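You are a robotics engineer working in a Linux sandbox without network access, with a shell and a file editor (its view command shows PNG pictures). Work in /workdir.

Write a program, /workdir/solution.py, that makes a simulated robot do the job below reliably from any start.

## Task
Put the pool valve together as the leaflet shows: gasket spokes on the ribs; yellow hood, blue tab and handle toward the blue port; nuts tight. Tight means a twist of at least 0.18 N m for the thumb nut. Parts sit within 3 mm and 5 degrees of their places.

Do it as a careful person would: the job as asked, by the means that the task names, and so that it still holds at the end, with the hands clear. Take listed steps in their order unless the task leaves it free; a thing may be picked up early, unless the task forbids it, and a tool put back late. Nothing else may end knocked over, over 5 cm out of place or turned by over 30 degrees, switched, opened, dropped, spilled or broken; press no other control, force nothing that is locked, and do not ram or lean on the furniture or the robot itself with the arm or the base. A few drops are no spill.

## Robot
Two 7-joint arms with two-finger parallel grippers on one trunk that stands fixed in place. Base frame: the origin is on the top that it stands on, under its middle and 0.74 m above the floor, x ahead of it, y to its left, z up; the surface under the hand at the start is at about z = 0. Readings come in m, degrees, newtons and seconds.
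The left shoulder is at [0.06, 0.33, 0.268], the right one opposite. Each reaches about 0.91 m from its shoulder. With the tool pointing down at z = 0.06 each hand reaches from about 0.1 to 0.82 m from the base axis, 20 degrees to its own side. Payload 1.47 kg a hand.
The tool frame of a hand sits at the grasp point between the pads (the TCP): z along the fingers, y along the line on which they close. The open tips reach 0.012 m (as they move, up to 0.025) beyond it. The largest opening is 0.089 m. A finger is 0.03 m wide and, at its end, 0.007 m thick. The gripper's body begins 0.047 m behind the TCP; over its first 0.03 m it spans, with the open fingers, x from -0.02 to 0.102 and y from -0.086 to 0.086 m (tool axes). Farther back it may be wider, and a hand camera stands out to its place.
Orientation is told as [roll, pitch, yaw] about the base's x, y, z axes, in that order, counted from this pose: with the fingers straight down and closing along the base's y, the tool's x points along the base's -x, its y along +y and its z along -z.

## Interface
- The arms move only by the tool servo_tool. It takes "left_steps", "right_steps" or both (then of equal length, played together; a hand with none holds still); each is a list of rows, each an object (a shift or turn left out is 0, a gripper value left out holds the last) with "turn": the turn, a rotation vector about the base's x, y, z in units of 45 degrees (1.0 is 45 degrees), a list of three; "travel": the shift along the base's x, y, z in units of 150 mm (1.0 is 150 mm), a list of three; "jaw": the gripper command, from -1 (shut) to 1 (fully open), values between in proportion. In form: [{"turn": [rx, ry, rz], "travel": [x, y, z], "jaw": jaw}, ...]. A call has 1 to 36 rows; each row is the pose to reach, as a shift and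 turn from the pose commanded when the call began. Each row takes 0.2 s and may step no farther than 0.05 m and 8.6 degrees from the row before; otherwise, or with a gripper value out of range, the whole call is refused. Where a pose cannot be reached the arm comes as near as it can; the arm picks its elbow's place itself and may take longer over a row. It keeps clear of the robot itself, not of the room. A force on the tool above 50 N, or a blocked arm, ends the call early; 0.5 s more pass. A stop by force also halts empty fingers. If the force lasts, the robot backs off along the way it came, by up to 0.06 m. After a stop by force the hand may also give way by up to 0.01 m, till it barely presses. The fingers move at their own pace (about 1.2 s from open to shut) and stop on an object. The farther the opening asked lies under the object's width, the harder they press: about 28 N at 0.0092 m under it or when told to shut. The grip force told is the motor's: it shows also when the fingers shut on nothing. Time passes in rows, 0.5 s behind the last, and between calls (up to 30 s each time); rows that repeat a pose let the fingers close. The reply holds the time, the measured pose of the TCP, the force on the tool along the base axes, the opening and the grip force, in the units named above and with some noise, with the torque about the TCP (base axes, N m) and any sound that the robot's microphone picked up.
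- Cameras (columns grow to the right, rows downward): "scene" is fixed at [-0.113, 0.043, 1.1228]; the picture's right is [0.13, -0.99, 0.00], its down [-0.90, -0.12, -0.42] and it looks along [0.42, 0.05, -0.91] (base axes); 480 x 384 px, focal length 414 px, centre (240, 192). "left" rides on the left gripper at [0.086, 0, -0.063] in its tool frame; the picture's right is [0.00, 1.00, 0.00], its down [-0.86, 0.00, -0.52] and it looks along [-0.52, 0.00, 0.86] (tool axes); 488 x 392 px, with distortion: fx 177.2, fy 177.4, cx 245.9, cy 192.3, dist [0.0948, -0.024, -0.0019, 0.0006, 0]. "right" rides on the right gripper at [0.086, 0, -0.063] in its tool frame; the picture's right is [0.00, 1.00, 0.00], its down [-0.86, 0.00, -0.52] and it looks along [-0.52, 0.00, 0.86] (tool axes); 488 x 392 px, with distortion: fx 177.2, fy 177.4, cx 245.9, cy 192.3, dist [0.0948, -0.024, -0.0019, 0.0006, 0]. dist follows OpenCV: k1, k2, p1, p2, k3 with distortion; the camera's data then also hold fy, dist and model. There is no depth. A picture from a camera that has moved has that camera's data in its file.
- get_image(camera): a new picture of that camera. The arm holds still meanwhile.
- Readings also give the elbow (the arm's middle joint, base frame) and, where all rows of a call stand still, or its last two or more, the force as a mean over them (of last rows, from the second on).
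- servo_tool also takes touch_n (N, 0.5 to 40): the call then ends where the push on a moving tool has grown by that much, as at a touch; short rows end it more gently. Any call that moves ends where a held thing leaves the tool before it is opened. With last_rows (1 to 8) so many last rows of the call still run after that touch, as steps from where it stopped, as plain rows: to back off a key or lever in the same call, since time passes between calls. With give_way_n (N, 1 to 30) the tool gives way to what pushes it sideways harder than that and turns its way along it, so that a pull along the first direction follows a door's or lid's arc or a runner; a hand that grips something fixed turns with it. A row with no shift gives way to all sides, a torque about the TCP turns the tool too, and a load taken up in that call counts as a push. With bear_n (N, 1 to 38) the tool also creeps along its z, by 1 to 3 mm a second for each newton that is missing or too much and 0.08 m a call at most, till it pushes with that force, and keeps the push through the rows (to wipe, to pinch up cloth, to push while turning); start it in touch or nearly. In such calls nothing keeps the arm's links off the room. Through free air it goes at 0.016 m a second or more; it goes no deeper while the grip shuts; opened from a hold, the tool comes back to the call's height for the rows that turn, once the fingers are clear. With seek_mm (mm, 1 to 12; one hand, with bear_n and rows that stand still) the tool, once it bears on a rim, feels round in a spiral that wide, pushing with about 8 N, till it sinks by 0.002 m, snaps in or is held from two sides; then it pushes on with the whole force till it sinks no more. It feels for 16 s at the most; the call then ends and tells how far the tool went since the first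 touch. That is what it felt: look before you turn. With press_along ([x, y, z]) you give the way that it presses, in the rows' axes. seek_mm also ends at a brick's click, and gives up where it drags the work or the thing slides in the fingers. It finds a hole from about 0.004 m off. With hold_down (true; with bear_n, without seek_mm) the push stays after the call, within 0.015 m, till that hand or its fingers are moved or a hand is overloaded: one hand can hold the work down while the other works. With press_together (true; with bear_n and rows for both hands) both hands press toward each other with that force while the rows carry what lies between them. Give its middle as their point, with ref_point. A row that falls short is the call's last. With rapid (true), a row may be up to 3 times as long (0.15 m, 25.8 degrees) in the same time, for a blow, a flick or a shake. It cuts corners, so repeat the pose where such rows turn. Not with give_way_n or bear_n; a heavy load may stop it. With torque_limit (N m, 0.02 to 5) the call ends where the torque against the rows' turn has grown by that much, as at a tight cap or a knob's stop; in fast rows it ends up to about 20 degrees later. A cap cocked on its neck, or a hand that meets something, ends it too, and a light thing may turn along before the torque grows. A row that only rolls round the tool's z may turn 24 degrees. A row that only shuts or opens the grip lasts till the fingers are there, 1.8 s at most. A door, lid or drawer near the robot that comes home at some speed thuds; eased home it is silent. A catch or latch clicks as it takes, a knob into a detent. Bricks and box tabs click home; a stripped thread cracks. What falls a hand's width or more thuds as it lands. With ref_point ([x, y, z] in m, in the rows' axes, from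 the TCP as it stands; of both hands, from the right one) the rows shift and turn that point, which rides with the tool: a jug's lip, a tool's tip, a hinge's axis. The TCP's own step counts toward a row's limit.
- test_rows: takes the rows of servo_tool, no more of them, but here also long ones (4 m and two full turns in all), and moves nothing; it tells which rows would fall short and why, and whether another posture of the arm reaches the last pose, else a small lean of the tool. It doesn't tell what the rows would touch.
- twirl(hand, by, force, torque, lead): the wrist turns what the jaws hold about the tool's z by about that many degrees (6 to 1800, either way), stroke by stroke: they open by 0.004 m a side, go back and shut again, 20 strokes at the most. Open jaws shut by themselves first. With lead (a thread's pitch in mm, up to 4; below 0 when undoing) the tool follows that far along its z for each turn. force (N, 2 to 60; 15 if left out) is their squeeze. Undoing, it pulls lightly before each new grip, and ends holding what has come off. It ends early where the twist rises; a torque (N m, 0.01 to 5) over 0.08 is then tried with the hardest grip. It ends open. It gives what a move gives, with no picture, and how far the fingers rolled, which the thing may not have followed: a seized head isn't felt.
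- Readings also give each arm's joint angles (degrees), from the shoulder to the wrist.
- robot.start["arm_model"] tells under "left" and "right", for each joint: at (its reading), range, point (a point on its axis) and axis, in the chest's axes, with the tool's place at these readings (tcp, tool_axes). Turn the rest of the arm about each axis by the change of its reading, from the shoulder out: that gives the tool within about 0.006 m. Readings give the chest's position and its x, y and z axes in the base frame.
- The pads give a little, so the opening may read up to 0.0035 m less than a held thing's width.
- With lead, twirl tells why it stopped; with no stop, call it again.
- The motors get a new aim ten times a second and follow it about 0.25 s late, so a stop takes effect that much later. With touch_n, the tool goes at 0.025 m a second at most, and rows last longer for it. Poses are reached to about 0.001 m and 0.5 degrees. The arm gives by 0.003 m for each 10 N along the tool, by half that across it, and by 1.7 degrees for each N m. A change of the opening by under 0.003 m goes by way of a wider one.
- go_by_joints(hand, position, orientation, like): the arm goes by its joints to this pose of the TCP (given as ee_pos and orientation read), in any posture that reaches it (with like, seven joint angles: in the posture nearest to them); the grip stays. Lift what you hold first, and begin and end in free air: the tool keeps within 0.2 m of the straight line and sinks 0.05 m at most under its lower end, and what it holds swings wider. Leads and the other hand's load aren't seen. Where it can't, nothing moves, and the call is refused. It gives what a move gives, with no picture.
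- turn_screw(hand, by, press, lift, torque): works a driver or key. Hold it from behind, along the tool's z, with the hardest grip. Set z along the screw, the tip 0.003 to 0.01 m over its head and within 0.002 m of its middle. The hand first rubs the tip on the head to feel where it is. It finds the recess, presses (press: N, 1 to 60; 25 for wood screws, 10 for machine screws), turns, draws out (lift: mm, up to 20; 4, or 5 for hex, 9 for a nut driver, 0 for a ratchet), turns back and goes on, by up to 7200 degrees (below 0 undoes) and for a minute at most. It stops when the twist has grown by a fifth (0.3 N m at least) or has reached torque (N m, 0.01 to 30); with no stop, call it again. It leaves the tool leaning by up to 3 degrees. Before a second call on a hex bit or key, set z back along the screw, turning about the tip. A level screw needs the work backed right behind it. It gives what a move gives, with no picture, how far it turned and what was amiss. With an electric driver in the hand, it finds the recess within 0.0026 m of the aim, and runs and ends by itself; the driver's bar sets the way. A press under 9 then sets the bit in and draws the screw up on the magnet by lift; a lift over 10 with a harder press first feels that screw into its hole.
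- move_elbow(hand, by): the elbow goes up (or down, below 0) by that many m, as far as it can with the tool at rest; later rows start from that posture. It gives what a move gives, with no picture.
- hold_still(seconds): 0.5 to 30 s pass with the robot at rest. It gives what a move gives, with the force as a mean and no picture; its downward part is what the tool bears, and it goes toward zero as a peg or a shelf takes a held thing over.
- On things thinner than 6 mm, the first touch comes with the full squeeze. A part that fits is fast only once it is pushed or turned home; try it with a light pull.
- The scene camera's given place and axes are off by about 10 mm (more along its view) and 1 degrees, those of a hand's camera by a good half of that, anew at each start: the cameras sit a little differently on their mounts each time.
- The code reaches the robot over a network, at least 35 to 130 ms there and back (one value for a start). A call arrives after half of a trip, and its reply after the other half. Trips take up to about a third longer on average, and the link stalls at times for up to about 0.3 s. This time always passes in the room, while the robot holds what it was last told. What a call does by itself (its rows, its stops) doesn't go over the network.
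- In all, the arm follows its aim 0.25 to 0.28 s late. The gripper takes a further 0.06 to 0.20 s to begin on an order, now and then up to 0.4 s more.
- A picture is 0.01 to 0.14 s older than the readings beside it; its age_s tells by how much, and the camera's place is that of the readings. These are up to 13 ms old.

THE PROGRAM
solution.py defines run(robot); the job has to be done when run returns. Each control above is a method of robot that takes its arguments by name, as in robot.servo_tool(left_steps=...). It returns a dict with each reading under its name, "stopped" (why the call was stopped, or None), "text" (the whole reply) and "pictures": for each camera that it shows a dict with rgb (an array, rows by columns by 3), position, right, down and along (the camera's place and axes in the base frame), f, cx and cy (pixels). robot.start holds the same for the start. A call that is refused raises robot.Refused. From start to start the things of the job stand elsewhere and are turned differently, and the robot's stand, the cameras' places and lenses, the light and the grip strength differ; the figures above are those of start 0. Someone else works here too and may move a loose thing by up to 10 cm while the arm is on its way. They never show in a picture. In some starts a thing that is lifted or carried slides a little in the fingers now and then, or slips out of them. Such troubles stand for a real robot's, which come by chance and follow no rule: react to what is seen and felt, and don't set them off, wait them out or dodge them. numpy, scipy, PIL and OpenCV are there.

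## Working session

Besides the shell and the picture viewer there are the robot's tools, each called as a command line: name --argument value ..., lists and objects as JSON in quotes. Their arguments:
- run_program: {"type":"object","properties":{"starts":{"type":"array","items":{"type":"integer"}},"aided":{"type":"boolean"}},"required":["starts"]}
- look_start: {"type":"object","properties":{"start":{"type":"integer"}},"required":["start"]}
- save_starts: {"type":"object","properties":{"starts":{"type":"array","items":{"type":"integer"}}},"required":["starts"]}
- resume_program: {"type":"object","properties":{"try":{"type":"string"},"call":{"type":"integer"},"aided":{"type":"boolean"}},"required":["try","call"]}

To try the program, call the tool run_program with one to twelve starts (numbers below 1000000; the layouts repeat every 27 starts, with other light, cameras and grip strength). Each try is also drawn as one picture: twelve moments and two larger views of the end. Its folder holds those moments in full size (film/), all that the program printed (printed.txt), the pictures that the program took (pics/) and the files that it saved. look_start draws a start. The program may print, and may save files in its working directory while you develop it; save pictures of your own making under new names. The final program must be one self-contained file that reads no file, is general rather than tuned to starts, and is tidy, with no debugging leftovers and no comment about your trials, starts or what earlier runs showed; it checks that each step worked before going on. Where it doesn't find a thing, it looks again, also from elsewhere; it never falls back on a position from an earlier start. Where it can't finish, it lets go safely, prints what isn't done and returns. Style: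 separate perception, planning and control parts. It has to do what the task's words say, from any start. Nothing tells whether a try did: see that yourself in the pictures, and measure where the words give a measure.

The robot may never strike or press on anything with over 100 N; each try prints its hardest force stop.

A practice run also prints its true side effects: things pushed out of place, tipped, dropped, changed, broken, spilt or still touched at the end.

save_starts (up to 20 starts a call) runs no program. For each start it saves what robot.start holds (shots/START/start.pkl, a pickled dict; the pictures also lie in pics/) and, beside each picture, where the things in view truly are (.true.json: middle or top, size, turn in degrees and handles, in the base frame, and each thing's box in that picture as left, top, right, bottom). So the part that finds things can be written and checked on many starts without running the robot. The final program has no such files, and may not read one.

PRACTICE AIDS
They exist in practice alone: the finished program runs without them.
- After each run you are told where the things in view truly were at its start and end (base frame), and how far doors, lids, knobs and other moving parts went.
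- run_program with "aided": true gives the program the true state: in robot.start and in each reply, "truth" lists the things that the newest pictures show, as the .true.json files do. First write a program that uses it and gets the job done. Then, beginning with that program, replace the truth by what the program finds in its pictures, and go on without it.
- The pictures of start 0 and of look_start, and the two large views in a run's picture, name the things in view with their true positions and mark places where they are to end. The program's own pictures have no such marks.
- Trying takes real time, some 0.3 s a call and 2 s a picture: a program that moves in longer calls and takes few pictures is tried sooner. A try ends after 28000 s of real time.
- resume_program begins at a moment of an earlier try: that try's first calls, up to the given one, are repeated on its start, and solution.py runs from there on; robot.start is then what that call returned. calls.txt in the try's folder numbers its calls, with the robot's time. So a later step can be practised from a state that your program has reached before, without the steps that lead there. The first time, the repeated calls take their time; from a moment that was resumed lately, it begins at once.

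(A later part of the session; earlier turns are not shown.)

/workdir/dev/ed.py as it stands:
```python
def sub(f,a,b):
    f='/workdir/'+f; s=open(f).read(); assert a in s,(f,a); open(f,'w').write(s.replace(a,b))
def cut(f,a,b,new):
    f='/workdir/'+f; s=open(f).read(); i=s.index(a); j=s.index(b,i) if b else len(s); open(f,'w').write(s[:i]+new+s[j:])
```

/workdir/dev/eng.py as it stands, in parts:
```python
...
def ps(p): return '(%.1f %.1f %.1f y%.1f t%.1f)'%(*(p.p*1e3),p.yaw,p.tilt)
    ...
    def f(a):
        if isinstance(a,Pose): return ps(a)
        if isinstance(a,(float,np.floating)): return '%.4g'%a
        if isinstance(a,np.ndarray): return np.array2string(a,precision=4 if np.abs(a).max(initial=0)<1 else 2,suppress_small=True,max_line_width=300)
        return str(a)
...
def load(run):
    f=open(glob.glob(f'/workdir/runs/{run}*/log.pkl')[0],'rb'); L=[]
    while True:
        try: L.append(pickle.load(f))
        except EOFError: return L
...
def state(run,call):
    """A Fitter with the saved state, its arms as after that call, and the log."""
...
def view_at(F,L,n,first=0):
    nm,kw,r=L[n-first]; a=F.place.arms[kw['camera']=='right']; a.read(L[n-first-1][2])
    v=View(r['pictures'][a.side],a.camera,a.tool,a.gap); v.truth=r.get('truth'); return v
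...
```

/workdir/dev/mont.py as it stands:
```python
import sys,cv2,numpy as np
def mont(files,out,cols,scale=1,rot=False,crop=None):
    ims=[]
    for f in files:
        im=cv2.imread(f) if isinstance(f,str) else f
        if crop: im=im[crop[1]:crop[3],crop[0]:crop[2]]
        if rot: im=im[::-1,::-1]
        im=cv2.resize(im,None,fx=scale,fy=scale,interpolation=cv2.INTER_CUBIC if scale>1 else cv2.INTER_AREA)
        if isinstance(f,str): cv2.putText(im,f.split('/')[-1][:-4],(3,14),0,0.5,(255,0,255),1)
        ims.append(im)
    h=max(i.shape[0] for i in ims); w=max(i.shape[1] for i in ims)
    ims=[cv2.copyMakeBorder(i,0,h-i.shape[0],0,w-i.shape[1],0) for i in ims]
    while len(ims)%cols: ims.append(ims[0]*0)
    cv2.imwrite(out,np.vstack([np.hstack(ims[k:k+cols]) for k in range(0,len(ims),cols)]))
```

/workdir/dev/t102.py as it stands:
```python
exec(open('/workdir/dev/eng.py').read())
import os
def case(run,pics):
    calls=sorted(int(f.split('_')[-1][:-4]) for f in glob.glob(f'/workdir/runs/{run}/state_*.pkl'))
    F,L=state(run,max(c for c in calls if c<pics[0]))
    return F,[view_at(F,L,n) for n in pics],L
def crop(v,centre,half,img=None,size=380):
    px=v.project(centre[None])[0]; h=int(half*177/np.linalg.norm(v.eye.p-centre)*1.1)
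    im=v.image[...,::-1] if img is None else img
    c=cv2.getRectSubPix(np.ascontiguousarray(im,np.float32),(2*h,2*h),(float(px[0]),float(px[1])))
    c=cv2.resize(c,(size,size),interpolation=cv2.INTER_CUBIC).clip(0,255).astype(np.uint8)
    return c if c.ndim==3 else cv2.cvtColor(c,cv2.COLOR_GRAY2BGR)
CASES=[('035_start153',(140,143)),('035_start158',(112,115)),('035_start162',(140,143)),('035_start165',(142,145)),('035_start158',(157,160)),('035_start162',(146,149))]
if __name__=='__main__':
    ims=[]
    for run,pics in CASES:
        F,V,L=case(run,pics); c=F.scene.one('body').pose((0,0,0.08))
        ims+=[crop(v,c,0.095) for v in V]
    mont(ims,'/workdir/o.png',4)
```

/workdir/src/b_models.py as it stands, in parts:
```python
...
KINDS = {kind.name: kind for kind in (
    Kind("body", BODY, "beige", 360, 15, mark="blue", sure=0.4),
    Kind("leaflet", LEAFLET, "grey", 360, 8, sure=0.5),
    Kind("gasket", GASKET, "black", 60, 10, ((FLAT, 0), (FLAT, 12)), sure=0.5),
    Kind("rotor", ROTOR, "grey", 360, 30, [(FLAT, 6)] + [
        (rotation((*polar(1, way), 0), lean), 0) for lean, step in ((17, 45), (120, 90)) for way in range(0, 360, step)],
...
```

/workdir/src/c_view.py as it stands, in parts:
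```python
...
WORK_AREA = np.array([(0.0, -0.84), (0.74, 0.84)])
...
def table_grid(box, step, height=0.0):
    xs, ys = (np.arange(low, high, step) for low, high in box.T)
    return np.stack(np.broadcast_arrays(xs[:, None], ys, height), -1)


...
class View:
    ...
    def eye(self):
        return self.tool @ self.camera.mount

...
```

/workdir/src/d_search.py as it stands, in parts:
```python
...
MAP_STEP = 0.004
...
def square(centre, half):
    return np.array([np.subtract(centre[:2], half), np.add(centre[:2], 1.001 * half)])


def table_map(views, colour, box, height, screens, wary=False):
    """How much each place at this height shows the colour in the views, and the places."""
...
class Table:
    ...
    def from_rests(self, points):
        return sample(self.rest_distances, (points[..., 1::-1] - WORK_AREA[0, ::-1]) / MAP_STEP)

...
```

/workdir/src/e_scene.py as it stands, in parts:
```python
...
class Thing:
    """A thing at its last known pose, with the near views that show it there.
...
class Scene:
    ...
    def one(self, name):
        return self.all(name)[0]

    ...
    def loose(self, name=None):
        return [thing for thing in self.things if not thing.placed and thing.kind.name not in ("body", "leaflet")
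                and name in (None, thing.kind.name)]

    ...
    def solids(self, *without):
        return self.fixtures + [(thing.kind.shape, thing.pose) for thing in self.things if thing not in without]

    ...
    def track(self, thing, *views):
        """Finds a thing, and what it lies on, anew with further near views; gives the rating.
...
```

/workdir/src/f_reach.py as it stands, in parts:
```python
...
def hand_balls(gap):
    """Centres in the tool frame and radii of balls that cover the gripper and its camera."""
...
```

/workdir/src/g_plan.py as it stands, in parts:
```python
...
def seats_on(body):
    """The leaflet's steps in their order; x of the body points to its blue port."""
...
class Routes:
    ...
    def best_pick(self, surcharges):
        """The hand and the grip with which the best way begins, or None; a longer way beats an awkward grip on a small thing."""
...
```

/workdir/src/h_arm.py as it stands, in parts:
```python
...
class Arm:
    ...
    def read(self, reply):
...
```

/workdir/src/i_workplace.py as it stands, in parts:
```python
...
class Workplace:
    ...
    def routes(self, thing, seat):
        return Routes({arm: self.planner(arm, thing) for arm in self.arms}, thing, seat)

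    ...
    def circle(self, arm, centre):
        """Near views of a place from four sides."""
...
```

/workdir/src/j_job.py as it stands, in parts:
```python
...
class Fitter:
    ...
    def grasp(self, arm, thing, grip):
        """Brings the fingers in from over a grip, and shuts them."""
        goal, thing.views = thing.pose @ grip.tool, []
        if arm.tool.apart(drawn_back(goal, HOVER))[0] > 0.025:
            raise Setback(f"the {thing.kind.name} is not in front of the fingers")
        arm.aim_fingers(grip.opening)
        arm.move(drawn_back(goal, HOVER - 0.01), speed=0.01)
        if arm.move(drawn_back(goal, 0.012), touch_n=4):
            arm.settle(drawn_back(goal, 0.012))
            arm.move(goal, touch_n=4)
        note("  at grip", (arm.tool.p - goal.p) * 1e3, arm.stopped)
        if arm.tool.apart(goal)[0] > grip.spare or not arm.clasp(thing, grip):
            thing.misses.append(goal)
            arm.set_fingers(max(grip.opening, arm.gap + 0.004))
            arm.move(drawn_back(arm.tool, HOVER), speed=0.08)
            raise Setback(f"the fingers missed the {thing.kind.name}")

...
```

```bash
cd /workdir && cat src/d_search.py
```

```text
# ======================================================================================
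# Perception: finding things by their colours
# ======================================================================================

PROBES = np.array([polar(np.sqrt((i + 0.5) / 500), 137.508 * i) for i in range(500)])
NO_SHIFT = np.zeros((1, 3))
ON_TABLE = stiffness((15, 15, 4, 5, 5, 25))
SETTLED = stiffness((8, 8, 0.7, 1, 1, 12))
ADRIFT = stiffness((15, 15, 15, 20, 20, 20))
MAP_STEP = 0.004
PALE = ("white", "grey", "steel", "beige")
CONFUSED_WITH = {"steel": (*PALE, "black"), "chrome": (*PALE, "black"), "shiny": PALE, "white": PALE}


def shade(kind, height):
    """The colour that tells a thing from its ground; up on the grey rotor or the black cover only its shine does."""
    if kind.name == "pin":
        return "shiny" if height > 0.085 else "chrome"
    return {"washer": "bright", "spring": "coiled"}.get(kind.name, kind.colour) if height > 0.06 else kind.colour


def square(centre, half):
    return np.array([np.subtract(centre[:2], half), np.add(centre[:2], 1.001 * half)])


def table_map(views, colour, box, height, screens, wary=False):
    """How much each place at this height shows the colour in the views, and the places."""
    grid = table_grid(box, MAP_STEP, height)
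    coarse = grid[1::3, 1::3]
    points = coarse.reshape(-1, 3)
    total, weights = np.zeros(grid.shape[:2]), np.full(grid.shape[:2], 1e-3)
    for view in views:
        seen = view.sees(points, screens, wary) / np.linalg.norm(points - view.eye.p, axis=1) ** 3
        weight = cv2.erode(cv2.resize(seen.reshape(coarse.shape[:2]), grid.shape[1::-1],
                                      interpolation=cv2.INTER_NEAREST), np.ones((3, 3)))
        total, weights = total + weight * sample(view.likeness(colour), view.project(grid)), weights + weight
    return total / weights, grid


def distance_map(marked):
    return (cv2.distanceTransform(1 - marked.astype(np.uint8), cv2.DIST_L2, 3) * MAP_STEP).astype(np.float32)


def best_fillings(shape, shown, origin):
    """Poses at which a shape lies on what a volume shows most, best first; they are climbed to from random ones."""
    random, points = np.random.default_rng(0), shape.inner[:80] - shape.middle
    surround = gaussian_filter(shown, 0.6 * shape.radius / MAP_STEP, mode="constant")
    places = origin + random.uniform(0, shown.shape, (20000, 3)) * MAP_STEP
    turns = Rotation.from_quat(random.normal(size=(20000, 4))).as_matrix()

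    def merits(relief, places, turns):
        spots = (places[:, None] + points @ turns.transpose(0, 2, 1) - origin) / MAP_STEP
        return map_coordinates(relief, spots.T, order=1, cval=-0.3).mean(0)

    for blur, count in ((3, 400), (2, 300), (1.2, 200), (0.6, 100), (0.3, 60)):
        relief = gaussian_filter(shown, blur) - 0.8 * surround
        order = np.argsort(-merits(relief, places, turns))[:count]
        places, turns = places[order], turns[order]
        best = merits(relief, places, turns)
        for _ in range(40):
            steps = random.normal(size=(count, 6)) * random.uniform(0.2, 2, (count, 1)) * blur * MAP_STEP
            moved, turned = places + steps[:, :3], Rotation.from_rotvec(2 * steps[:, 3:] / shape.radius).as_matrix() @ turns
            merit = merits(relief, moved, turned)
            better = merit > best
            places[better], turns[better], best[better] = moved[better], turned[better], merit[better]
    return [Pose(places[i] - turns[i] @ shape.middle, turns[i]) for i in np.argsort(-best)]


class Table:
    """The outline of the table top, the wooden rests that stand on it, and where it is bare."""

    def __init__(self, views, screens):
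        shown, grid = table_map(views, "table", WORK_AREA, 0.0, screens)
        patches = cv2.connectedComponents(cv2.erode((shown > 0.6).astype(np.uint8), np.ones((3, 3))))[1]
        sizes = np.bincount(patches.ravel())
        top = grid[(patches > 0) & (sizes[patches] > 500)][:, :2]
        self.sides, self.span = ConvexHull(top).equations, (top[:, 1].min(), top[:, 1].max())
        wood = cv2.morphologyEx((table_map(views, "wood", WORK_AREA, 0.012, screens)[0] > 0.45).astype(np.uint8),
                                cv2.MORPH_OPEN, np.ones((2, 2)))
        self.rest_distances = distance_map(wood)
        self.clutter_distances = distance_map(wood | (cv2.medianBlur(shown.astype(np.float32), 5) < 0.6))

    def inside(self, points):
        """How far within the table's edge the points lie."""
        return -(points[..., :2] @ self.sides[:, :2].T + self.sides[:, 2]).max(-1)

    def from_rests(self, points):
        return sample(self.rest_distances, (points[..., 1::-1] - WORK_AREA[0, ::-1]) / MAP_STEP)

    def from_clutter(self, points):
        return sample(self.clutter_distances, (points[..., 1::-1] - WORK_AREA[0, ::-1]) / MAP_STEP)


class Finder:
    """Looks for things in some views, among the (shape, pose) screens that are known already."""

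    def __init__(self, views, screens, table):
        self.views, self.screens, self.table = views, screens, table

    def nearest(self, shape, place, count):
        """A finder with only the views that show most of a place, from nearest."""
        points = place + 0.7 * shape.radius * np.c_[PROBES[::25], np.zeros(20)] + (0, 0, 0.01)
        merits = [view.sees(points, self.screens).mean() ** 2 / np.linalg.norm(view.eye.p - place) for view in self.views]
        return Finder([self.views[i] for i in np.argsort(merits)[::-1][:count]], self.screens, self.table)

    def blobs(self, kind, box, floor):
        """Places where the kind's colour stands out in a patch of about its size, plainest first."""
        size = min(kind.shape.radius, 0.12) / MAP_STEP
        height = floor + min(kind.resting_poses[0](kind.shape.middle)[2], 0.03 if kind.shape.radius > 0.03 else 0.01)
        screens = [(shape, at) for shape, at in self.screens if kind.colour != "white" or shape not in (GASKET, COVER)]
        shown, grid = table_map(self.views, shade(kind, height), box, height, screens, wary=not floor)
        shown *= self.table.inside(grid) > 0.03
        relief = cv2.GaussianBlur(shown, (0, 0), 0.4 * size) - 0.9 * cv2.GaussianBlur(shown, (0, 0), 1.0 * size)
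        peaks = np.argwhere((relief == maximum_filter(relief, int(size) + 1)) & (relief > 0.03))
        return [grid[tuple(at)] * (1, 1, 0) for at in sorted(peaks, key=lambda at: -relief[tuple(at)])]

    def colour_match(self, kind, pose, view, shifts):
        """Per shift of a thing how well its area agrees with its colour's, and how much of it is in sight."""
        shape, eye, centre = kind.shape, view.eye.p, pose(kind.shape.middle)
        across = unit(np.cross(centre - eye, (0.31, 0.53, 0.19)))
        probes = centre + 1.25 * shape.radius * PROBES @ [across, unit(np.cross(centre - eye, across))]
        rays = probes - eye
        reach, solid = shape.cast(pose.inv(eye), rays @ pose.R)
        lowest = pose(shape.corners)[:, 2].min()
        floor = lowest + 2 * MM if shape.small and lowest > RESTS_TOP else 0.0
        ground = eye + (eye[2] - floor) / np.maximum(-rays[:, 2:], 1e-3) * rays
        points = np.where(solid[:, None] < 0, ground, eye + np.minimum(reach, 9)[:, None] * rays)
        seen = view.sees(points, self.screens) & ((self.table.inside(ground) > 0) | (solid >= 0) & (not shape.small))
        colours = np.array([s.colour for s in shape.solids] + ["none"])[solid]
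        own = colours == kind.colour
        pixels, moves = view.project(probes), view.project(centre + shifts) - view.project(centre)

        def shown(group):
            likeness = view.likeness(shade(kind, centre[2]))
            return sample(likeness, pixels[seen & group] + moves[:, None]).sum(1), (seen & group).sum()

        (inside, area), (outside, around) = shown(own), shown(solid < 0)
        match = inside / (area + 0.5 * outside + 1) * (1 - outside / (around + 10))
        return match, area / max(own.sum(), 1)

    def mark_match(self, kind, pose, shifts=NO_SHIFT):
        """Per shift how much of a thing's mark shows its colour; a mark that no view shows counts a quarter."""
        corners = next(solid.corners for solid in kind.shape.solids if solid.colour == kind.mark)
        found, count = 0.25, 1.0
        for view in self.views:
            eye = pose.inv(view.eye.p)
            rays = (2 * corners + corners.mean(0)) / 3 - eye
            reach, solid = kind.shape.cast(eye, rays)
            on_mark = np.array([s.colour == kind.mark for s in kind.shape.solids] + [False])[solid]
            points = pose(eye + reach[on_mark, None] * rays[on_mark])
            points = points[view.sees(points, self.screens)]
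            found = found + 8 * sample(view.likeness(kind.mark), view.project(points + shifts[:, None])).sum(1) / len(rays)
            count += 8 * len(points) / len(rays)
        return found / count

    def marked(self, kind, pose):
        """A pose, spun so that the thing's mark, if it has one, lies on its colour."""
        spins = [pose @ upright(0, 0, 0, turn) for turn in range(0, 360, 10)]
        return max(spins, key=lambda spun: self.mark_match(kind, spun).max()) if kind.mark else pose

    def agreement(self, kind, pose, shifts=NO_SHIFT):
        """The colour match over all views; what none of them shows well counts for little."""
        matches, shares = zip(*[self.colour_match(kind, pose, view, shifts) for view in self.views])
        match = np.square(shares) @ matches / max(np.square(shares).sum(), 0.25)
        return match * (0.5 + 0.5 * ramp(self.mark_match(kind, pose, shifts), 0, 0.7)) if kind.mark else match

    def best_shift(self, kind, pose, reach):
        shifts = table_grid(square((0, 0), reach), reach / 4).reshape(-1, 3)
        match = self.agreement(kind, pose, shifts)
        return match.max(), pose.shifted(shifts[match.argmax()])

    def sight(self, kind, pose, firmness=ON_TABLE, spreads=QUICK):
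        """Fits a thing near a pose; gives a rating, 0 to about 1, of whether it is truly there, and the pose."""
        pose, support = fit(kind.shape, pose, self.views, firmness, self.screens, spreads)
        return self.agreement(kind, pose)[0] * np.sqrt(0.2 + 1.6 * support), pose

    def standing_out(self, kind, pose):
        """The share of a thing that its best view shows against a ground that is not of like colour."""
        alike = CONFUSED_WITH.get(shade(kind, pose(kind.shape.middle)[2]), ())
        confusing = np.array([False] + [shape.solids[0].colour in alike for shape, _ in self.screens])
        shares = []
        for eye in (view.eye.p for view in self.views if alike):
            rays = pose(kind.shape.inner[::5]) - eye
            reaches = [shape.cast(at.inv(eye), rays @ at.R, -2 * MM - 0.03 * shape.radius)[0] for shape, at in self.screens]
            shares.append(1 - confusing[np.argmin([np.full(len(rays), 9.0)] + reaches, axis=0)].mean())
        return max(shares, default=1.0)

    def credit(self, kind, rating, pose, floor):
        """A sighting with its rating lowered unless the thing has room, rests on something and stands out.

        Up on the valve, plain edges make up for a ground of like colour.
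        """
        inner = pose(kind.shape.inner)
        if any((shape.distance(at.inv(inner)) < -1.5 * MM).mean() > 0.08 for shape, at in self.screens):
            return 0.0, pose
        by_edges = ramp(rating, 0.62, 0.85) if floor > RESTS_TOP else 0.0
        factor = 0.35 + 0.65 * max(ramp(self.standing_out(kind, pose), 0.1, 0.6), by_edges)
        if kind.shape.small:
            lowest = pose(kind.shape.corners)[:, 2].min() - floor
            afloat = min(abs(lowest - support) for support in ([0] if floor else kind.supports))
            factor *= (1 - 0.3 * ramp(afloat, 2 * MM, 6 * MM)) * ramp(lowest, -0.015, -0.004)
        if kind.name in ("nut", "spring"):
            factor *= 1 if pose.tilt < 30 else 0.85 if pose.tilt < 70 else 0.99 if kind.name == "nut" else 0.95
        return rating * factor, pose

    def floors_under(self, place, below):
        """The heights, rising and lower than `below`, of what a small thing at this place would rest on."""
        eye, rays = place * (1, 1, 0) + 3 * Z, np.c_[0.012 * PROBES[::20], np.full(25, -3.0)]
        tops = np.array([3 * (1 - shape.cast(at.inv(eye), rays @ at.R)[0]) for shape, at in self.screens
                         if not shape.small or at.p[2] > RESTS_TOP])
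        return np.sort(np.max(tops, axis=0, where=tops < below, initial=0.0)).round(4)

    def guesses(self, kind, place, floor, reach, count):
        """For each way of resting about a place so many (pose, floor) that cover the thing's colour best."""
        floors, poses = {floor}, kind.resting_poses
        if kind.shape.small:
            under = self.floors_under(place, floor + RESTS_TOP)
            floors = {floor, under[-1]} if floor < RESTS_TOP else {under[len(under) // 2], under[-1]}
            poses = [pose.shifted(pose(kind.shape.inner).mean(0) * (-0.6, -0.6, 0)) for pose in poses]
        tried = sorted(((*self.best_shift(kind, pose.shifted(place + floor * Z), reach), floor)
                        for floor in floors for pose in poses), key=by_score, reverse=True)
        stances = {}
        for match, pose, floor in tried:
            stance = np.r_[pose.R[:, 2], pose.p[2] / 0.03, pose.R[:, 0] * (kind.period == 360 and not kind.mark) / 5]
            alike = stances.setdefault((round(pose.tilt), floor), [])
            if match > max(0.15, 0.7 * tried[0][0]) and len(alike) < count and not any(np.allclose(stance, s, atol=0.1) for s in alike):
                alike.append(stance)
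                yield pose, floor

    def examine(self, kind, place, floor=0.0, tries=4):
        """The best sighting of a thing that rests about a place, at this height or on something low there."""
        shape, best = kind.shape, (0.0, Pose(place), floor)
        reach, near = min(0.45 * shape.radius, 0.1), self.nearest(shape, place, 3)
        for pose, floor in self.nearest(shape, place, 1).guesses(kind, place, floor, reach, tries):
            turns = (0,) if shape.small else np.array([0, -1, 1]) * kind.yaw_step / 3
            pose = pose if shape.small else near.best_shift(kind, pose, reach)[1]
            _, pose = max((near.best_shift(kind, pose.turned(rotation(Z, turn), pose(shape.middle)), reach / 3)
                           for turn in turns), key=by_score)
            sighting = near.sight(kind, self.marked(kind, pose), SETTLED if shape.small else ON_TABLE)
            best = max(best, (*near.credit(kind, *sighting, floor), floor), key=by_score)
        rating, pose, floor = best
        if not rating:
            return rating, pose
        again, freed = near.credit(kind, *near.sight(kind, pose, spreads=QUICK if shape.small else THOROUGH), floor)
        return max((rating, pose), (again * (0.9 if shape.small else 1), freed), key=by_score)

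    def fallen(self, kind, box, others):
        """The best sighting of a large thing that may lie at any angle within a box, and is none of the `others`."""
        shape, tried, sightings = kind.shape, [], []
        views = [view.ignoring(kind.colour, others) for view in self.views]
        shown = np.stack([table_map(views, kind.colour, box, height, self.screens)[0] for height in np.arange(0, 0.2, MAP_STEP)], -1)
        for pose in best_fillings(shape, shown, np.r_[box[0], 0]):
            stance = np.r_[pose(shape.middle) / 0.06, pose.R[:, 2]]
            if len(tried) < 5 and not any(np.allclose(stance, other, atol=0.2) for other in tried):
                tried.append(stance)
                for _ in range(2):
                    pose = self.marked(kind, pose)
                    rating, pose = self.sight(kind, pose, ADRIFT, THOROUGH)
                sightings.append(self.credit(kind, rating, pose, 0.0))
        return max(sightings, key=by_score)

    def leaning(self, kind, place):
        """The best sighting of a small thing that leans on a low one about a place."""
        shifts = np.array(list(product(range(-16, 17, 4), range(-16, 17, 4), range(-8, 13, 4)))) * MM
        leans = [rotation((*polar(1, way), 0), lean) for lean in (25, 55) for way in range(0, 360, 45)]
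        poses = [Pose(place + 0.016 * Z - R @ kind.shape.middle, R) for R in leans]
        matches = [self.agreement(kind, pose, shifts) for pose in poses]
        best = sorted(((match.max(), pose.shifted(shifts[match.argmax()])) for match, pose in zip(matches, poses)), key=by_score)[-3:]
        return max((self.sight(kind, self.sight(kind, pose, ADRIFT)[1], ADRIFT) for _, pose in best), key=by_score)

    def follow(self, kind, pose):
        """The best sighting of a thing last seen at a pose, which may have been misjudged or moved."""
        place = pose(kind.shape.middle) * (1, 1, 0)
        lowest = pose(kind.shape.corners)[:, 2].min()
        floor = self.floors_under(place, max(lowest, 0.002) + 0.006)[-1]
        rating, pose = self.credit(kind, *self.sight(kind, self.best_shift(kind, pose, 0.008)[1], spreads=THOROUGH), floor)
        sightings = [(rating * (0.88 if kind.shape.small else 1), pose)]
        if kind.shape.small or kind.name == "handle" or rating < kind.sure + 0.15:
            sightings.append(self.examine(kind, place, floor * (lowest > RESTS_TOP), 15 if kind.name == "nut" else 4))
        if kind.name == "washer" and len(self.views) > 1 and self.floors_under(place, RESTS_TOP)[-1] > 0.006:
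            sightings.append(self.leaning(kind, place))
        if max(sightings, key=by_score)[0] < kind.sure:
            sightings += self.search(kind, square(place, 0.13))
        return max(sightings, key=by_score)

    def search(self, kind, box=WORK_AREA, count=1, floor=0.0):
        """(rating, pose) of the likeliest things of a kind that rest within a box, best first."""
        sightings = []
        for place in self.blobs(kind, box, floor)[:count + 5]:
            if sum(rating > kind.sure for rating, _ in sightings) < count:
                sightings.append(self.examine(kind, place, floor))
        distinct = []
        for rating, pose in sorted(sightings, key=by_score, reverse=True):
            middle = pose(kind.shape.middle)
            if all(np.linalg.norm(middle - other(kind.shape.middle)) > kind.shape.radius for _, other in distinct):
                distinct.append((rating, pose))
        return distinct
```

```bash
cd /workdir && cat /tmp/t9_before.txt; grep -n -E "choose|SETBACK|FAULT|find|clasp|at grip|track" runs/037_start181/notes.txt | cut -c1-200 | tail -48; cat dev/t100.py
```

```text
0 gas:r0/1.0 rot:l9/0.4 was:r7/0.7 spr:l0/0.4 cov:l0/0.3 nut:r0/0.0 nut:l7/0.6 nut:r0/0.0 nut:r0/0.0 han:lH0/3.4(4s) pin:r18/1.4
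1 gas:l0/1.0 rot:r8/0.4 was:l0/0.7 spr:l0/0.0 cov:l0/0.0 nut:l15/0.4 nut:r0/0.0 nut:r0/0.0 nut:r0/0.3 han:rH0/4.1(2s) pin:r18/1.5
2 gas:r0/1.0 rot:l16/0.1 was:l0/0.8 spr:r0/0.2 cov:l0/0.1 nut:r7/0.2 nut:r0/0.0 nut:r15/0.4 nut:r7/0.4 han:r0/0.2 pin:r18/1.5
3 gas:l0/1.0 rot:r16/0.4 was:l0/0.7 spr:l0/0.0 cov:l0/0.0 nut:r7/0.2 nut:r0/0.3 nut:r0/0.0 nut:r0/0.6 han:l0/0.2 pin:r18/1.9
4 gas:l0/1.8 rot:l2/0.8 was:l0/1.6(2s) spr:l28/0.9 cov:r0/0.0 nut:l0/0.5 nut:l7/1.1(3s) nut:l28/0.7 nut:l0/0.9 han:lH0/3.2(3s) pin:l18/2.7
5 gas:l0/1.9 rot:l18/0.9 was:l7/1.5(2s) spr:l0/1.0(2s) cov:r0/0.4 nut:l28/0.7 nut:r28/1.1 nut:r0/0.0 nut:r15/0.4 han:rH0/4.2 pin:r18/2.9
6 gas:r0/1.0 rot:l16/0.3 was:l0/1.0 spr:l0/0.4 cov:l0/0.4 nut:r0/0.0 nut:l7/0.6 nut:l0/0.2 nut:r15/0.4 han:rH0/3.5 pin:r18/1.4
7 gas:l0/1.0 rot:l16/0.0 was:r15/1.0 spr:l0/0.0 cov:l15/0.4 nut:r0/0.2 nut:r0/0.3 nut:r7/0.2 nut:r0/0.6 han:rH0/3.6(3s) pin:r18/1.9
8 gas:r0/1.0 rot:l16/0.3 was:r7/0.7 spr:r0/0.0 cov:l0/0.3 nut:l7/0.2 nut:r0/0.0 nut:l15/0.4 nut:r0/0.0 han:lH0/3.2(3s) pin:r18/1.4
9 gas:l0/1.4 rot:l18/0.5 was:r0/0.7 spr:r0/0.0 cov:l0/0.6 nut:l15/0.4 nut:r0/0.0 nut:r0/0.0 nut:r7/0.2 han:r0/0.2 pin:r18/1.4
10 gas:l0/1.0 rot:l17/0.0 was:l0/0.7 spr:r7/0.3 cov:l0/0.2 nut:r0/0.3 nut:r0/0.2 nut:r15/0.4 nut:r0/0.6 han:rH0/3.6 pin:r18/1.8
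11 gas:l0/1.0 rot:l16/0.0 was:l0/0.7 spr:l0/0.0 cov:r15/0.9 nut:r0/0.6 nut:r28/1.0 nut:r0/0.5 nut:r7/1.1(3s) han:r7/1.3 pin:r18/2.7
12 gas:r0/1.0 rot:l16/0.4 was:r28/1.0 spr:r28/0.7 cov:l0/0.4 nut:l15/0.4 nut:r0/0.0 nut:l15/0.4 nut:r7/0.2 han:rH0/3.8 pin:r18/1.4
13 gas:l15/1.9 rot:l16/0.5 was:r0/0.7 spr:l0/0.6 cov:l0/0.6 nut:r0/0.0 nut:l7/0.8(2s) nut:l0/0.4 nut:r0/0.0 han:lH0/3.5(2s) pin:r18/2.1
14 gas:l0/1.4 rot:l16/0.5 was:r7/0.7 spr:l0/0.6 cov:r0/0.1 nut:r0/0.0 nut:l15/0.9 nut:l0/0.4 nut:r28/0.7 han:lH15/3.3(5s) pin:r18/2.1
15 gas:l0/1.2 rot:l16/0.4 was:r7/0.7(3s) spr:l0/0.4 cov:l0/0.3 nut:l0/0.0 nut:r0/0.0 nut:r28/0.7 nut:r0/0.0 han:rH0/3.5(3s) pin:r18/1.4
16 gas:l0/1.2 rot:l16/0.3 was:r0/0.7 spr:l0/0.4 cov:l0/0.4 nut:r15/0.4 nut:l15/0.6 nut:r0/0.0 nut:r7/0.2 han:r0/0.2 pin:r18/1.4
17 gas:l0/1.4 rot:l16/0.6 was:l0/1.3(2s) spr:r0/0.0 cov:l0/0.6 nut:l0/0.2 nut:r15/0.4 nut:r0/0.2 nut:r28/0.7 han:lH0/3.6 pin:r18/2.1
18 gas:l0/1.2+rider rot:l1/0.5 was:r0/0.7(2s) spr:r7/0.2 cov:l15/0.4 nut:r0/0.0 nut:l0/0.6 nut:l0/0.2 nut:r0/0.0 han:l0/0.4 pin:r18/1.4
19 gas:r0/1.0 rot:l1/0.7 was:r0/0.7 spr:l7/0.6 cov:l0/0.7 nut:r0/0.0 nut:l0/0.9 nut:l0/0.5 nut:r0/0.0 han:lH0/3.4(3s) pin:r18/1.5
20 gas:l0/1.4 rot:l16/0.6 was:l40/1.4 spr:l0/0.6 cov:r0/0.2 nut:l0/0.2 nut:l0/0.8(2s) nut:r0/0.2 nut:? han:rH0/3.7(3s) pin:r18/2.1
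21 gas:r0/1.0 rot:l16/0.7 was:r7/0.7 spr:l0/0.7 cov:r0/0.3 nut:r7/0.2 nut:l7/0.9 nut:r0/0.0 nut:l15/0.6 han:rH0/3.8(4s) pin:r18/1.5
22 gas:r0/1.0 rot:l21/0.4 was:r7/0.7 spr:l0/0.4 cov:l0/0.4 nut:l0/0.0 nut:l15/0.6 nut:r0/0.0 nut:l0/0.3 han:lH0/3.2 pin:r18/1.4
23 gas:l0/1.0 rot:l16/0.0 was:? spr:r0/0.0 cov:l0/0.1 nut:r0/0.0 nut:r0/0.0 nut:r0/0.0 nut:r0/0.3 han:lH15/3.4(5s) pin:r18/1.5
24 gas:r0/1.0 rot:l16/0.3 was:l0/1.0(2s) spr:l0/0.4 cov:l0/0.3 nut:l0/0.0 nut:l15/0.6 nut:r0/0.0 nut:r0/0.0 han:r0/0.2 pin:r18/1.4
25 gas:l0/1.0 rot:l16/0.0 was:r7/0.7 spr:l0/0.0 cov:l0/0.0 nut:r28/0.7 nut:r15/0.4 nut:r0/0.0 nut:r0/0.3 han:r0/0.2 pin:r18/1.5
26 gas:r0/1.0 rot:l16/0.3 was:l0/1.0(2s) spr:l0/0.4 cov:l0/0.4 nut:r0/0.0 nut:l0/0.6 nut:r0/0.0 nut:l15/0.4 han:lH0/3.4(2s) pin:r18/1.4
200: 430.4 choose nut (292.6 452.1 12.6 y-52.3 t90.0) table 3.492 left (285.9 446.9 29.7 y-52.3 t180.0) 
205: 444.5   track nut 0.442 (291.8 451.8 11.6 y-49.7 t88.1) 4 
207: 456.2   at grip [ 0.53  0.96 17.54] stopped in row 2 (left hand): the force on the tool changed by as much as was asked; the commanded pose now lies on the row's line, as far along as the tool go
208: 459.2 SETBACK the fingers missed the nut 
209: 462.0 choose nut (291.8 451.8 12.4 y-49.7 t88.1) table 4.189 left (283.5 444.7 29.7 y40.3 t178.1) 
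214: 477.5   track nut 0.5193 (283.8 444.9 0.1 y0.1 t1.3) 2 
215: 477.5 choose nut (283.8 444.9 0.2 y0.0 t1.3) to_seat 1.991 left (284.2 445.5 29.6 y80.0 t178.7) 
220: 486.4   track nut 0.5434 (292.2 452.4 11.9 y-50.6 t89.2) 4 
221: 486.4 choose nut (292.2 452.4 12.5 y-50.6 t89.2) table 4.196 left (283.5 445.3 29.7 y39.4 t179.2) 
226: 503.7   track nut 0.5724 (292.4 453.1 12.5 y-49.3 t87.5) 4 
228: 514.4   at grip [ 0.61  1.47 16.73] stopped in row 2 (left hand): the force on the tool changed by as much as was asked; the commanded pose now lies on the row's line, as far along as the tool go
229: 517.5 SETBACK the fingers missed the nut 
230: 520.4 choose nut (292.4 453.1 12.5 y-49.3 t87.5) table 5.108 left (286.6 448.1 30.0 y-49.3 t177.5) 
235: 532.6   track nut 0.4648 (292.6 452.3 12.6 y-52.0 t89.8) 2 
237: 540.8   at grip [-1.17  0.18 17.39] stopped in row 2 (left hand): the force on the tool changed by as much as was asked; the commanded pose now lies on the row's line, as far along as the tool go
238: 543.5 SETBACK the fingers missed the nut 
239: 546.5 choose nut (292.6 452.3 12.6 y-52.0 t89.8) table 5.213 left (290.3 441.6 33.8 y-52.1 t152.0) 
244: 559.6   track nut 0.3667 (285.4 443.2 -0.0 y-1.0 t0.2) 2 
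245: 559.6 choose nut (285.4 443.2 0.0 y-0.0 t0.2) to_seat 2.083 left (285.3 443.2 29.5 y80.0 t179.8) 
250: 573.3   track nut 0.4579 (283.0 444.7 -0.2 y-1.0 t1.9) 4 
252: 584.4   at grip [ 0.71 -0.47 15.09] stopped in row 2 (left hand): the force on the tool changed by as much as was asked; the commanded pose now lies on the row's line, as far along as the tool go
253: 587.2 SETBACK the fingers missed the nut 
254: 590.1 choose nut (283.0 444.7 0.2 y0.0 t1.9) to_seat 3.46 right (284.7 435.9 33.6 y99.8 t150.2) 
260: 606.7   track nut 0.4802 (292.1 436.1 11.8 y-143.8 t90.0) 2 
261: 606.7 choose nut (292.1 436.1 12.6 y-143.8 t90.0) to_seat 6.916 left (281.2 451.0 33.7 y-53.8 t152.0) 
267: 634.9   track nut 0.5011 (291.9 452.7 11.8 y-50.5 t90.3) 4 
268: 634.9 choose nut (291.9 452.7 12.7 y-50.5 t90.3) table 5.174 left (289.7 441.8 33.8 y-50.3 t152.0) 
273: 658.5   track nut 0.4853 (291.7 452.6 12.3 y-50.4 t90.8) 4 
276: 673.1   at grip [ 0.7  -2.02  6.68] stopped in row 1 (left hand): the force on the tool changed by as much as was asked; the commanded pose now lies on the row's line, as far along as the tool go
277: 675.8 SETBACK the fingers missed the nut 
278: 678.6 choose nut (291.7 452.6 12.8 y-50.4 t90.8) table 5.645 left (288.0 449.5 33.9 y39.6 t152.8) 
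283: 693.0   track nut 0.6096 (291.9 452.1 12.2 y-48.8 t91.0) 2 
285: 699.3   at grip [ 5.13  5.99 16.58] stopped in row 2 (left hand): the force on the tool changed by as much as was asked; the commanded pose now lies on the row's line, as far along as the tool go
286: 702.4 SETBACK the fingers missed the nut 
287: 705.3 choose nut (291.9 452.1 12.9 y-48.8 t91.0) table 5.895 left (280.6 451.5 33.9 y-49.4 t152.0) 
292: 726.3   track nut 0.5421 (291.7 452.5 12.2 y-50.1 t90.7) 2 
294: 734.8   at grip [-6.13  6.46 16.9 ] stopped in row 2 (left hand): the force on the tool changed by as much as was asked; the commanded pose now lies on the row's line, as far along as the tool go
295: 737.9 SETBACK the fingers missed the nut 
296: 740.8 choose nut (291.7 452.5 12.8 y-50.1 t90.7) table 5.938 left (282.8 445.0 29.6 y39.9 t179.3) 
301: 753.5   track nut 0.4981 (283.4 445.3 0.3 y-0.8 t1.6) 2 
302: 753.5 choose nut (283.4 445.3 0.3 y0.0 t1.6) to_seat 3.446 left (284.0 452.4 32.7 y90.3 t163.8) 
307: 766.1   track nut 0.5357 (291.7 452.7 12.7 y-47.8 t90.7) 4 
308: 766.1 choose nut (291.7 452.7 12.8 y-47.8 t90.7) table 5.962 left (283.0 444.8 29.6 y42.2 t179.3) 
313: 784.0   track nut 0.5095 (291.8 452.5 12.1 y-49.4 t90.2) 4 
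315: 795.2   at grip [ 0.4  -1.82 16.8 ] stopped in row 2 (left hand): the force on the tool changed by as much as was asked; the commanded pose now lies on the row's line, as far along as the tool go
316: 798.2 SETBACK the fingers missed the nut 
317: 801.0 choose nut (291.8 452.5 12.7 y-49.4 t90.2) table 6.71 left (289.8 441.6 33.8 y-49.3 t152.0) 
337:    if self.scene.track(thing, *views, arm.look()) < FAINT:
import sys,json,glob,cv2,numpy as np
sys.path.append('/workdir/dev')
from mont import mont
run=sys.argv[1]; P=np.array(eval(sys.argv[2])); first=int(sys.argv[3]); last=int(sys.argv[4]) if len(sys.argv)>4 else 9999
ims=[]
for f in sorted(glob.glob(f'/workdir/runs/{run}/pics/*.png')):
    n=int(f.split('/')[-1][:3])
    if n<first or n>last or 'scene' in f: continue
    j=json.load(open(f[:-4]+'.json')); im=cv2.imread(f)
    d=P-j['position']; l=np.array([d@j['right'],d@j['down'],d@j['along']])
    if l[2]<0.01: continue
    px=cv2.projectPoints(l[None],np.zeros(3),np.zeros(3),np.array([[j['f'],0,j['cx']],[0,j['fy'],j['cy']],[0,0,1]]),np.array(j['dist'],float))[0].ravel()
    h=int(max(20,0.045*177/l[2]))
    c=cv2.getRectSubPix(im,(2*h,2*h),(float(px[0]),float(px[1])))
    c=cv2.resize(c,(250,250),interpolation=cv2.INTER_CUBIC); cv2.putText(c,str(n),(3,15),0,0.5,(255,255,255),1)
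    ims.append(c)
ims=ims[:30]
while len(ims)%6: ims.append(np.zeros_like(ims[0]))
cv2.imwrite('/workdir/o.png',np.vstack([np.hstack(ims[i:i+6]) for i in range(0,len(ims),6)]))
```

```bash
cd /workdir && ls runs/037_start181 | head -30; cat > dev/t110.py <<'EOF'
exec(open('/workdir/dev/t102.py').read().split("if __name__")[0])
run=sys.argv[1]; P=np.array(eval(sys.argv[2])); 
L=load(run); pics=[i for i,(nm,kw,r) in enumerate(L) if nm=='get_image']
calls=sorted(int(f.split('_')[-1][:-4]) for f in glob.glob(f'/workdir/runs/{run}/state_*.pkl'))
F,L=state(run,calls[-1])
V=[(n,view_at(F,L,n)) for n in pics]
near=[(n,v) for n,v in V if np.linalg.norm(v.eye.p-P)<0.32 and n>int(sys.argv[3])]
print([n for n,v in near])
ims=[crop(v,P,0.09) for n,v in near[:7]]
G=table_grid(square(P,0.09),0.001); d=F.scene.table.from_rests(G)
m=(np.clip(d/0.03,0,1)*255).astype(np.uint8)[::-1,::-1]; m=cv2.cvtColor(cv2.resize(m,(380,380)),cv2.COLOR_GRAY2BGR); cv2.circle(m,(190,190),26,(0,0,255),1)
mont(ims+[m],'/workdir/o.png',4)
T=near[0][1].truth; T=T.get('things',[]) if isinstance(T,dict) else T
for t in T: print(t['name'],t['centre'],t['size'],t['yaw'])
EOF
OPENBLAS_NUM_THREADS=1 python3 dev/t110.py 037_start181 "[0.288,0.448,0.01]" 100
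```

```text
calls.txt
film
film.png
log.pkl
notes.txt
pics
printed.txt
solution.py
state_166.pkl
state_46.pkl
[212, 218, 223, 238, 241, 244, 247, 250, 253, 264, 267, 270, 273, 276, 279, 288, 291, 300, 303, 306, 309, 319, 322, 327, 331, 336, 339, 351, 354, 364, 368, 379, 382, 385, 388, 391, 394, 404]
```

View /workdir/o.png

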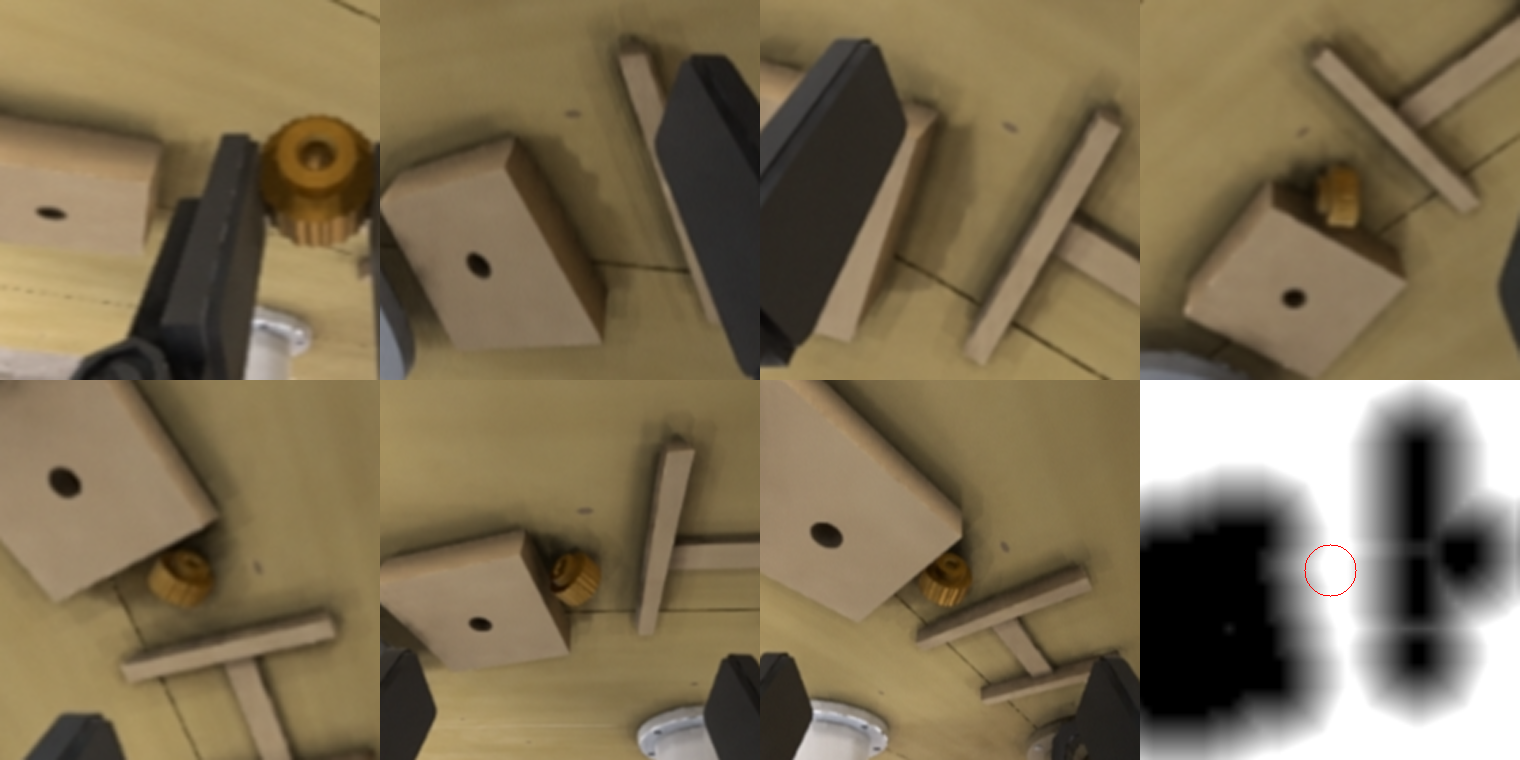

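```bash
cd /workdir && cp -r src /tmp/src_0640 && cat > /tmp/e1.py <<'EOF'
import sys; sys.path.append('dev')
from ed import sub
sub('src/d_search.py','''        wood = cv2.morphologyEx((table_map(views, "wood", WORK_AREA, 0.012, screens)[0] > 0.45).astype(np.uint8),
                                cv2.MORPH_OPEN, np.ones((2, 2)))
        self.rest_distances = distance_map(wood)
        self.clutter_distances = distance_map(wood | (cv2.medianBlur(shown.astype(np.float32), 5) < 0.6))
''','''        wood = wood_map(views, screens, 0.012, 0.45)
        self.rest_distances = distance_map(wood)
        self.clutter_distances = distance_map(wood | (cv2.medianBlur(shown.astype(np.float32), 5) < 0.6))

    def add_rests(self, views, screens, place):
        """Adds the rests that near views show round a place; the parts on them may have hidden them so far."""
        near = np.linalg.norm((table_grid(WORK_AREA, MAP_STEP) - place)[..., :2], axis=2) < 0.07
        self.rest_distances = np.minimum(self.rest_distances, distance_map(wood_map(views, screens, 0.02, 0.6) & near))
''')
sub('src/d_search.py','''def distance_map(marked):''','''def wood_map(views, screens, height, least):
    shown = table_map(views, "wood", WORK_AREA, height, screens)[0]
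    return cv2.morphologyEx((shown > least).astype(np.uint8), cv2.MORPH_OPEN, np.ones((2, 2)))


def distance_map(marked):''')
sub('src/j_job.py','''        goal, thing.views = thing.pose @ grip.tool, []
''','''        goal, views, thing.views = thing.pose @ grip.tool, thing.views, []
''')
sub('src/j_job.py','''            thing.misses.append(goal)
''','''            thing.misses.append(goal)
            self.scene.table.add_rests(views, self.scene.solids(), thing.middle)
''')
EOF
python3 /tmp/e1.py; cat > dev/t111.py <<'EOF'
exec(open('/workdir/dev/t102.py').read().split("if __name__")[0])
run=sys.argv[1]; pose=eval(sys.argv[2]); pics=eval(sys.argv[3])
F,V,L=case(run,pics); sc=F.scene; k=KINDS['nut']
for t in sc.loose('nut'): sc.things.remove(t)
th=Thing(k,pose); sc.things.append(th); print(sc.track(th,*V),ps(th.pose)); P=th.middle
seat=[s for s in seats_on(sc.one('body').pose) if s.kind is k][0]
def mp():
    G=table_grid(square(P,0.09),0.001); d=sc.table.from_rests(G)
    m=(np.clip(d/0.03,0,1)*255).astype(np.uint8)[::-1,::-1]; m=cv2.cvtColor(cv2.resize(m,(380,380)),cv2.COLOR_GRAY2BGR); cv2.circle(m,(190,190),26,(0,0,255),1)
    p=F.place.routes(th,seat).best_pick({a:0 for a in F.arms})
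    if p:
        tool=th.pose@p[1].tool; print('makeshift',p[1].makeshift)
        c,r=hand_balls(round(p[1].opening,3)); c=tool(c)
        for q,rr in zip(c,r):
            if q[2]<0.03: cv2.circle(m,(int(190-(q[1]-P[1])*2111),int(190-(q[0]-P[0])*2111)),int(rr*2111),(0,200,0),1)
    return m
ims=[crop(v,P,0.09) for v in V]+[mp()]
t=time.time(); sc.table.add_rests(V,sc.solids(),P); print(time.time()-t); ims.append(mp())
mont(ims,'/workdir/o.png',4)
EOF
grep -n "RESTS_TOP =" src/*.py; OPENBLAS_NUM_THREADS=1 python3 dev/t111.py 037_start181 "Pose((0.2918,0.4518,0.012),rotation(Z,-50)@ON_SIDE)" "(244,247)"
```

```text
src/b_models.py:77:RESTS_TOP = 0.033
  track nut 0.4913 (292.6 452.2 12.4 y-52.4 t89.9) 2
0.49132418533352396 (292.6 452.2 12.6 y-52.4 t89.9)
choose nut (292.6 452.2 12.6 y-52.4 t89.9) table 3.455 left (285.9 447.0 29.7 y-52.4 t179.9)
makeshift False
0.04900336265563965
choose nut (292.6 452.2 12.6 y-52.4 t89.9) table 4.08 left (285.9 447.0 29.7 y-52.4 t179.9)
makeshift False
```

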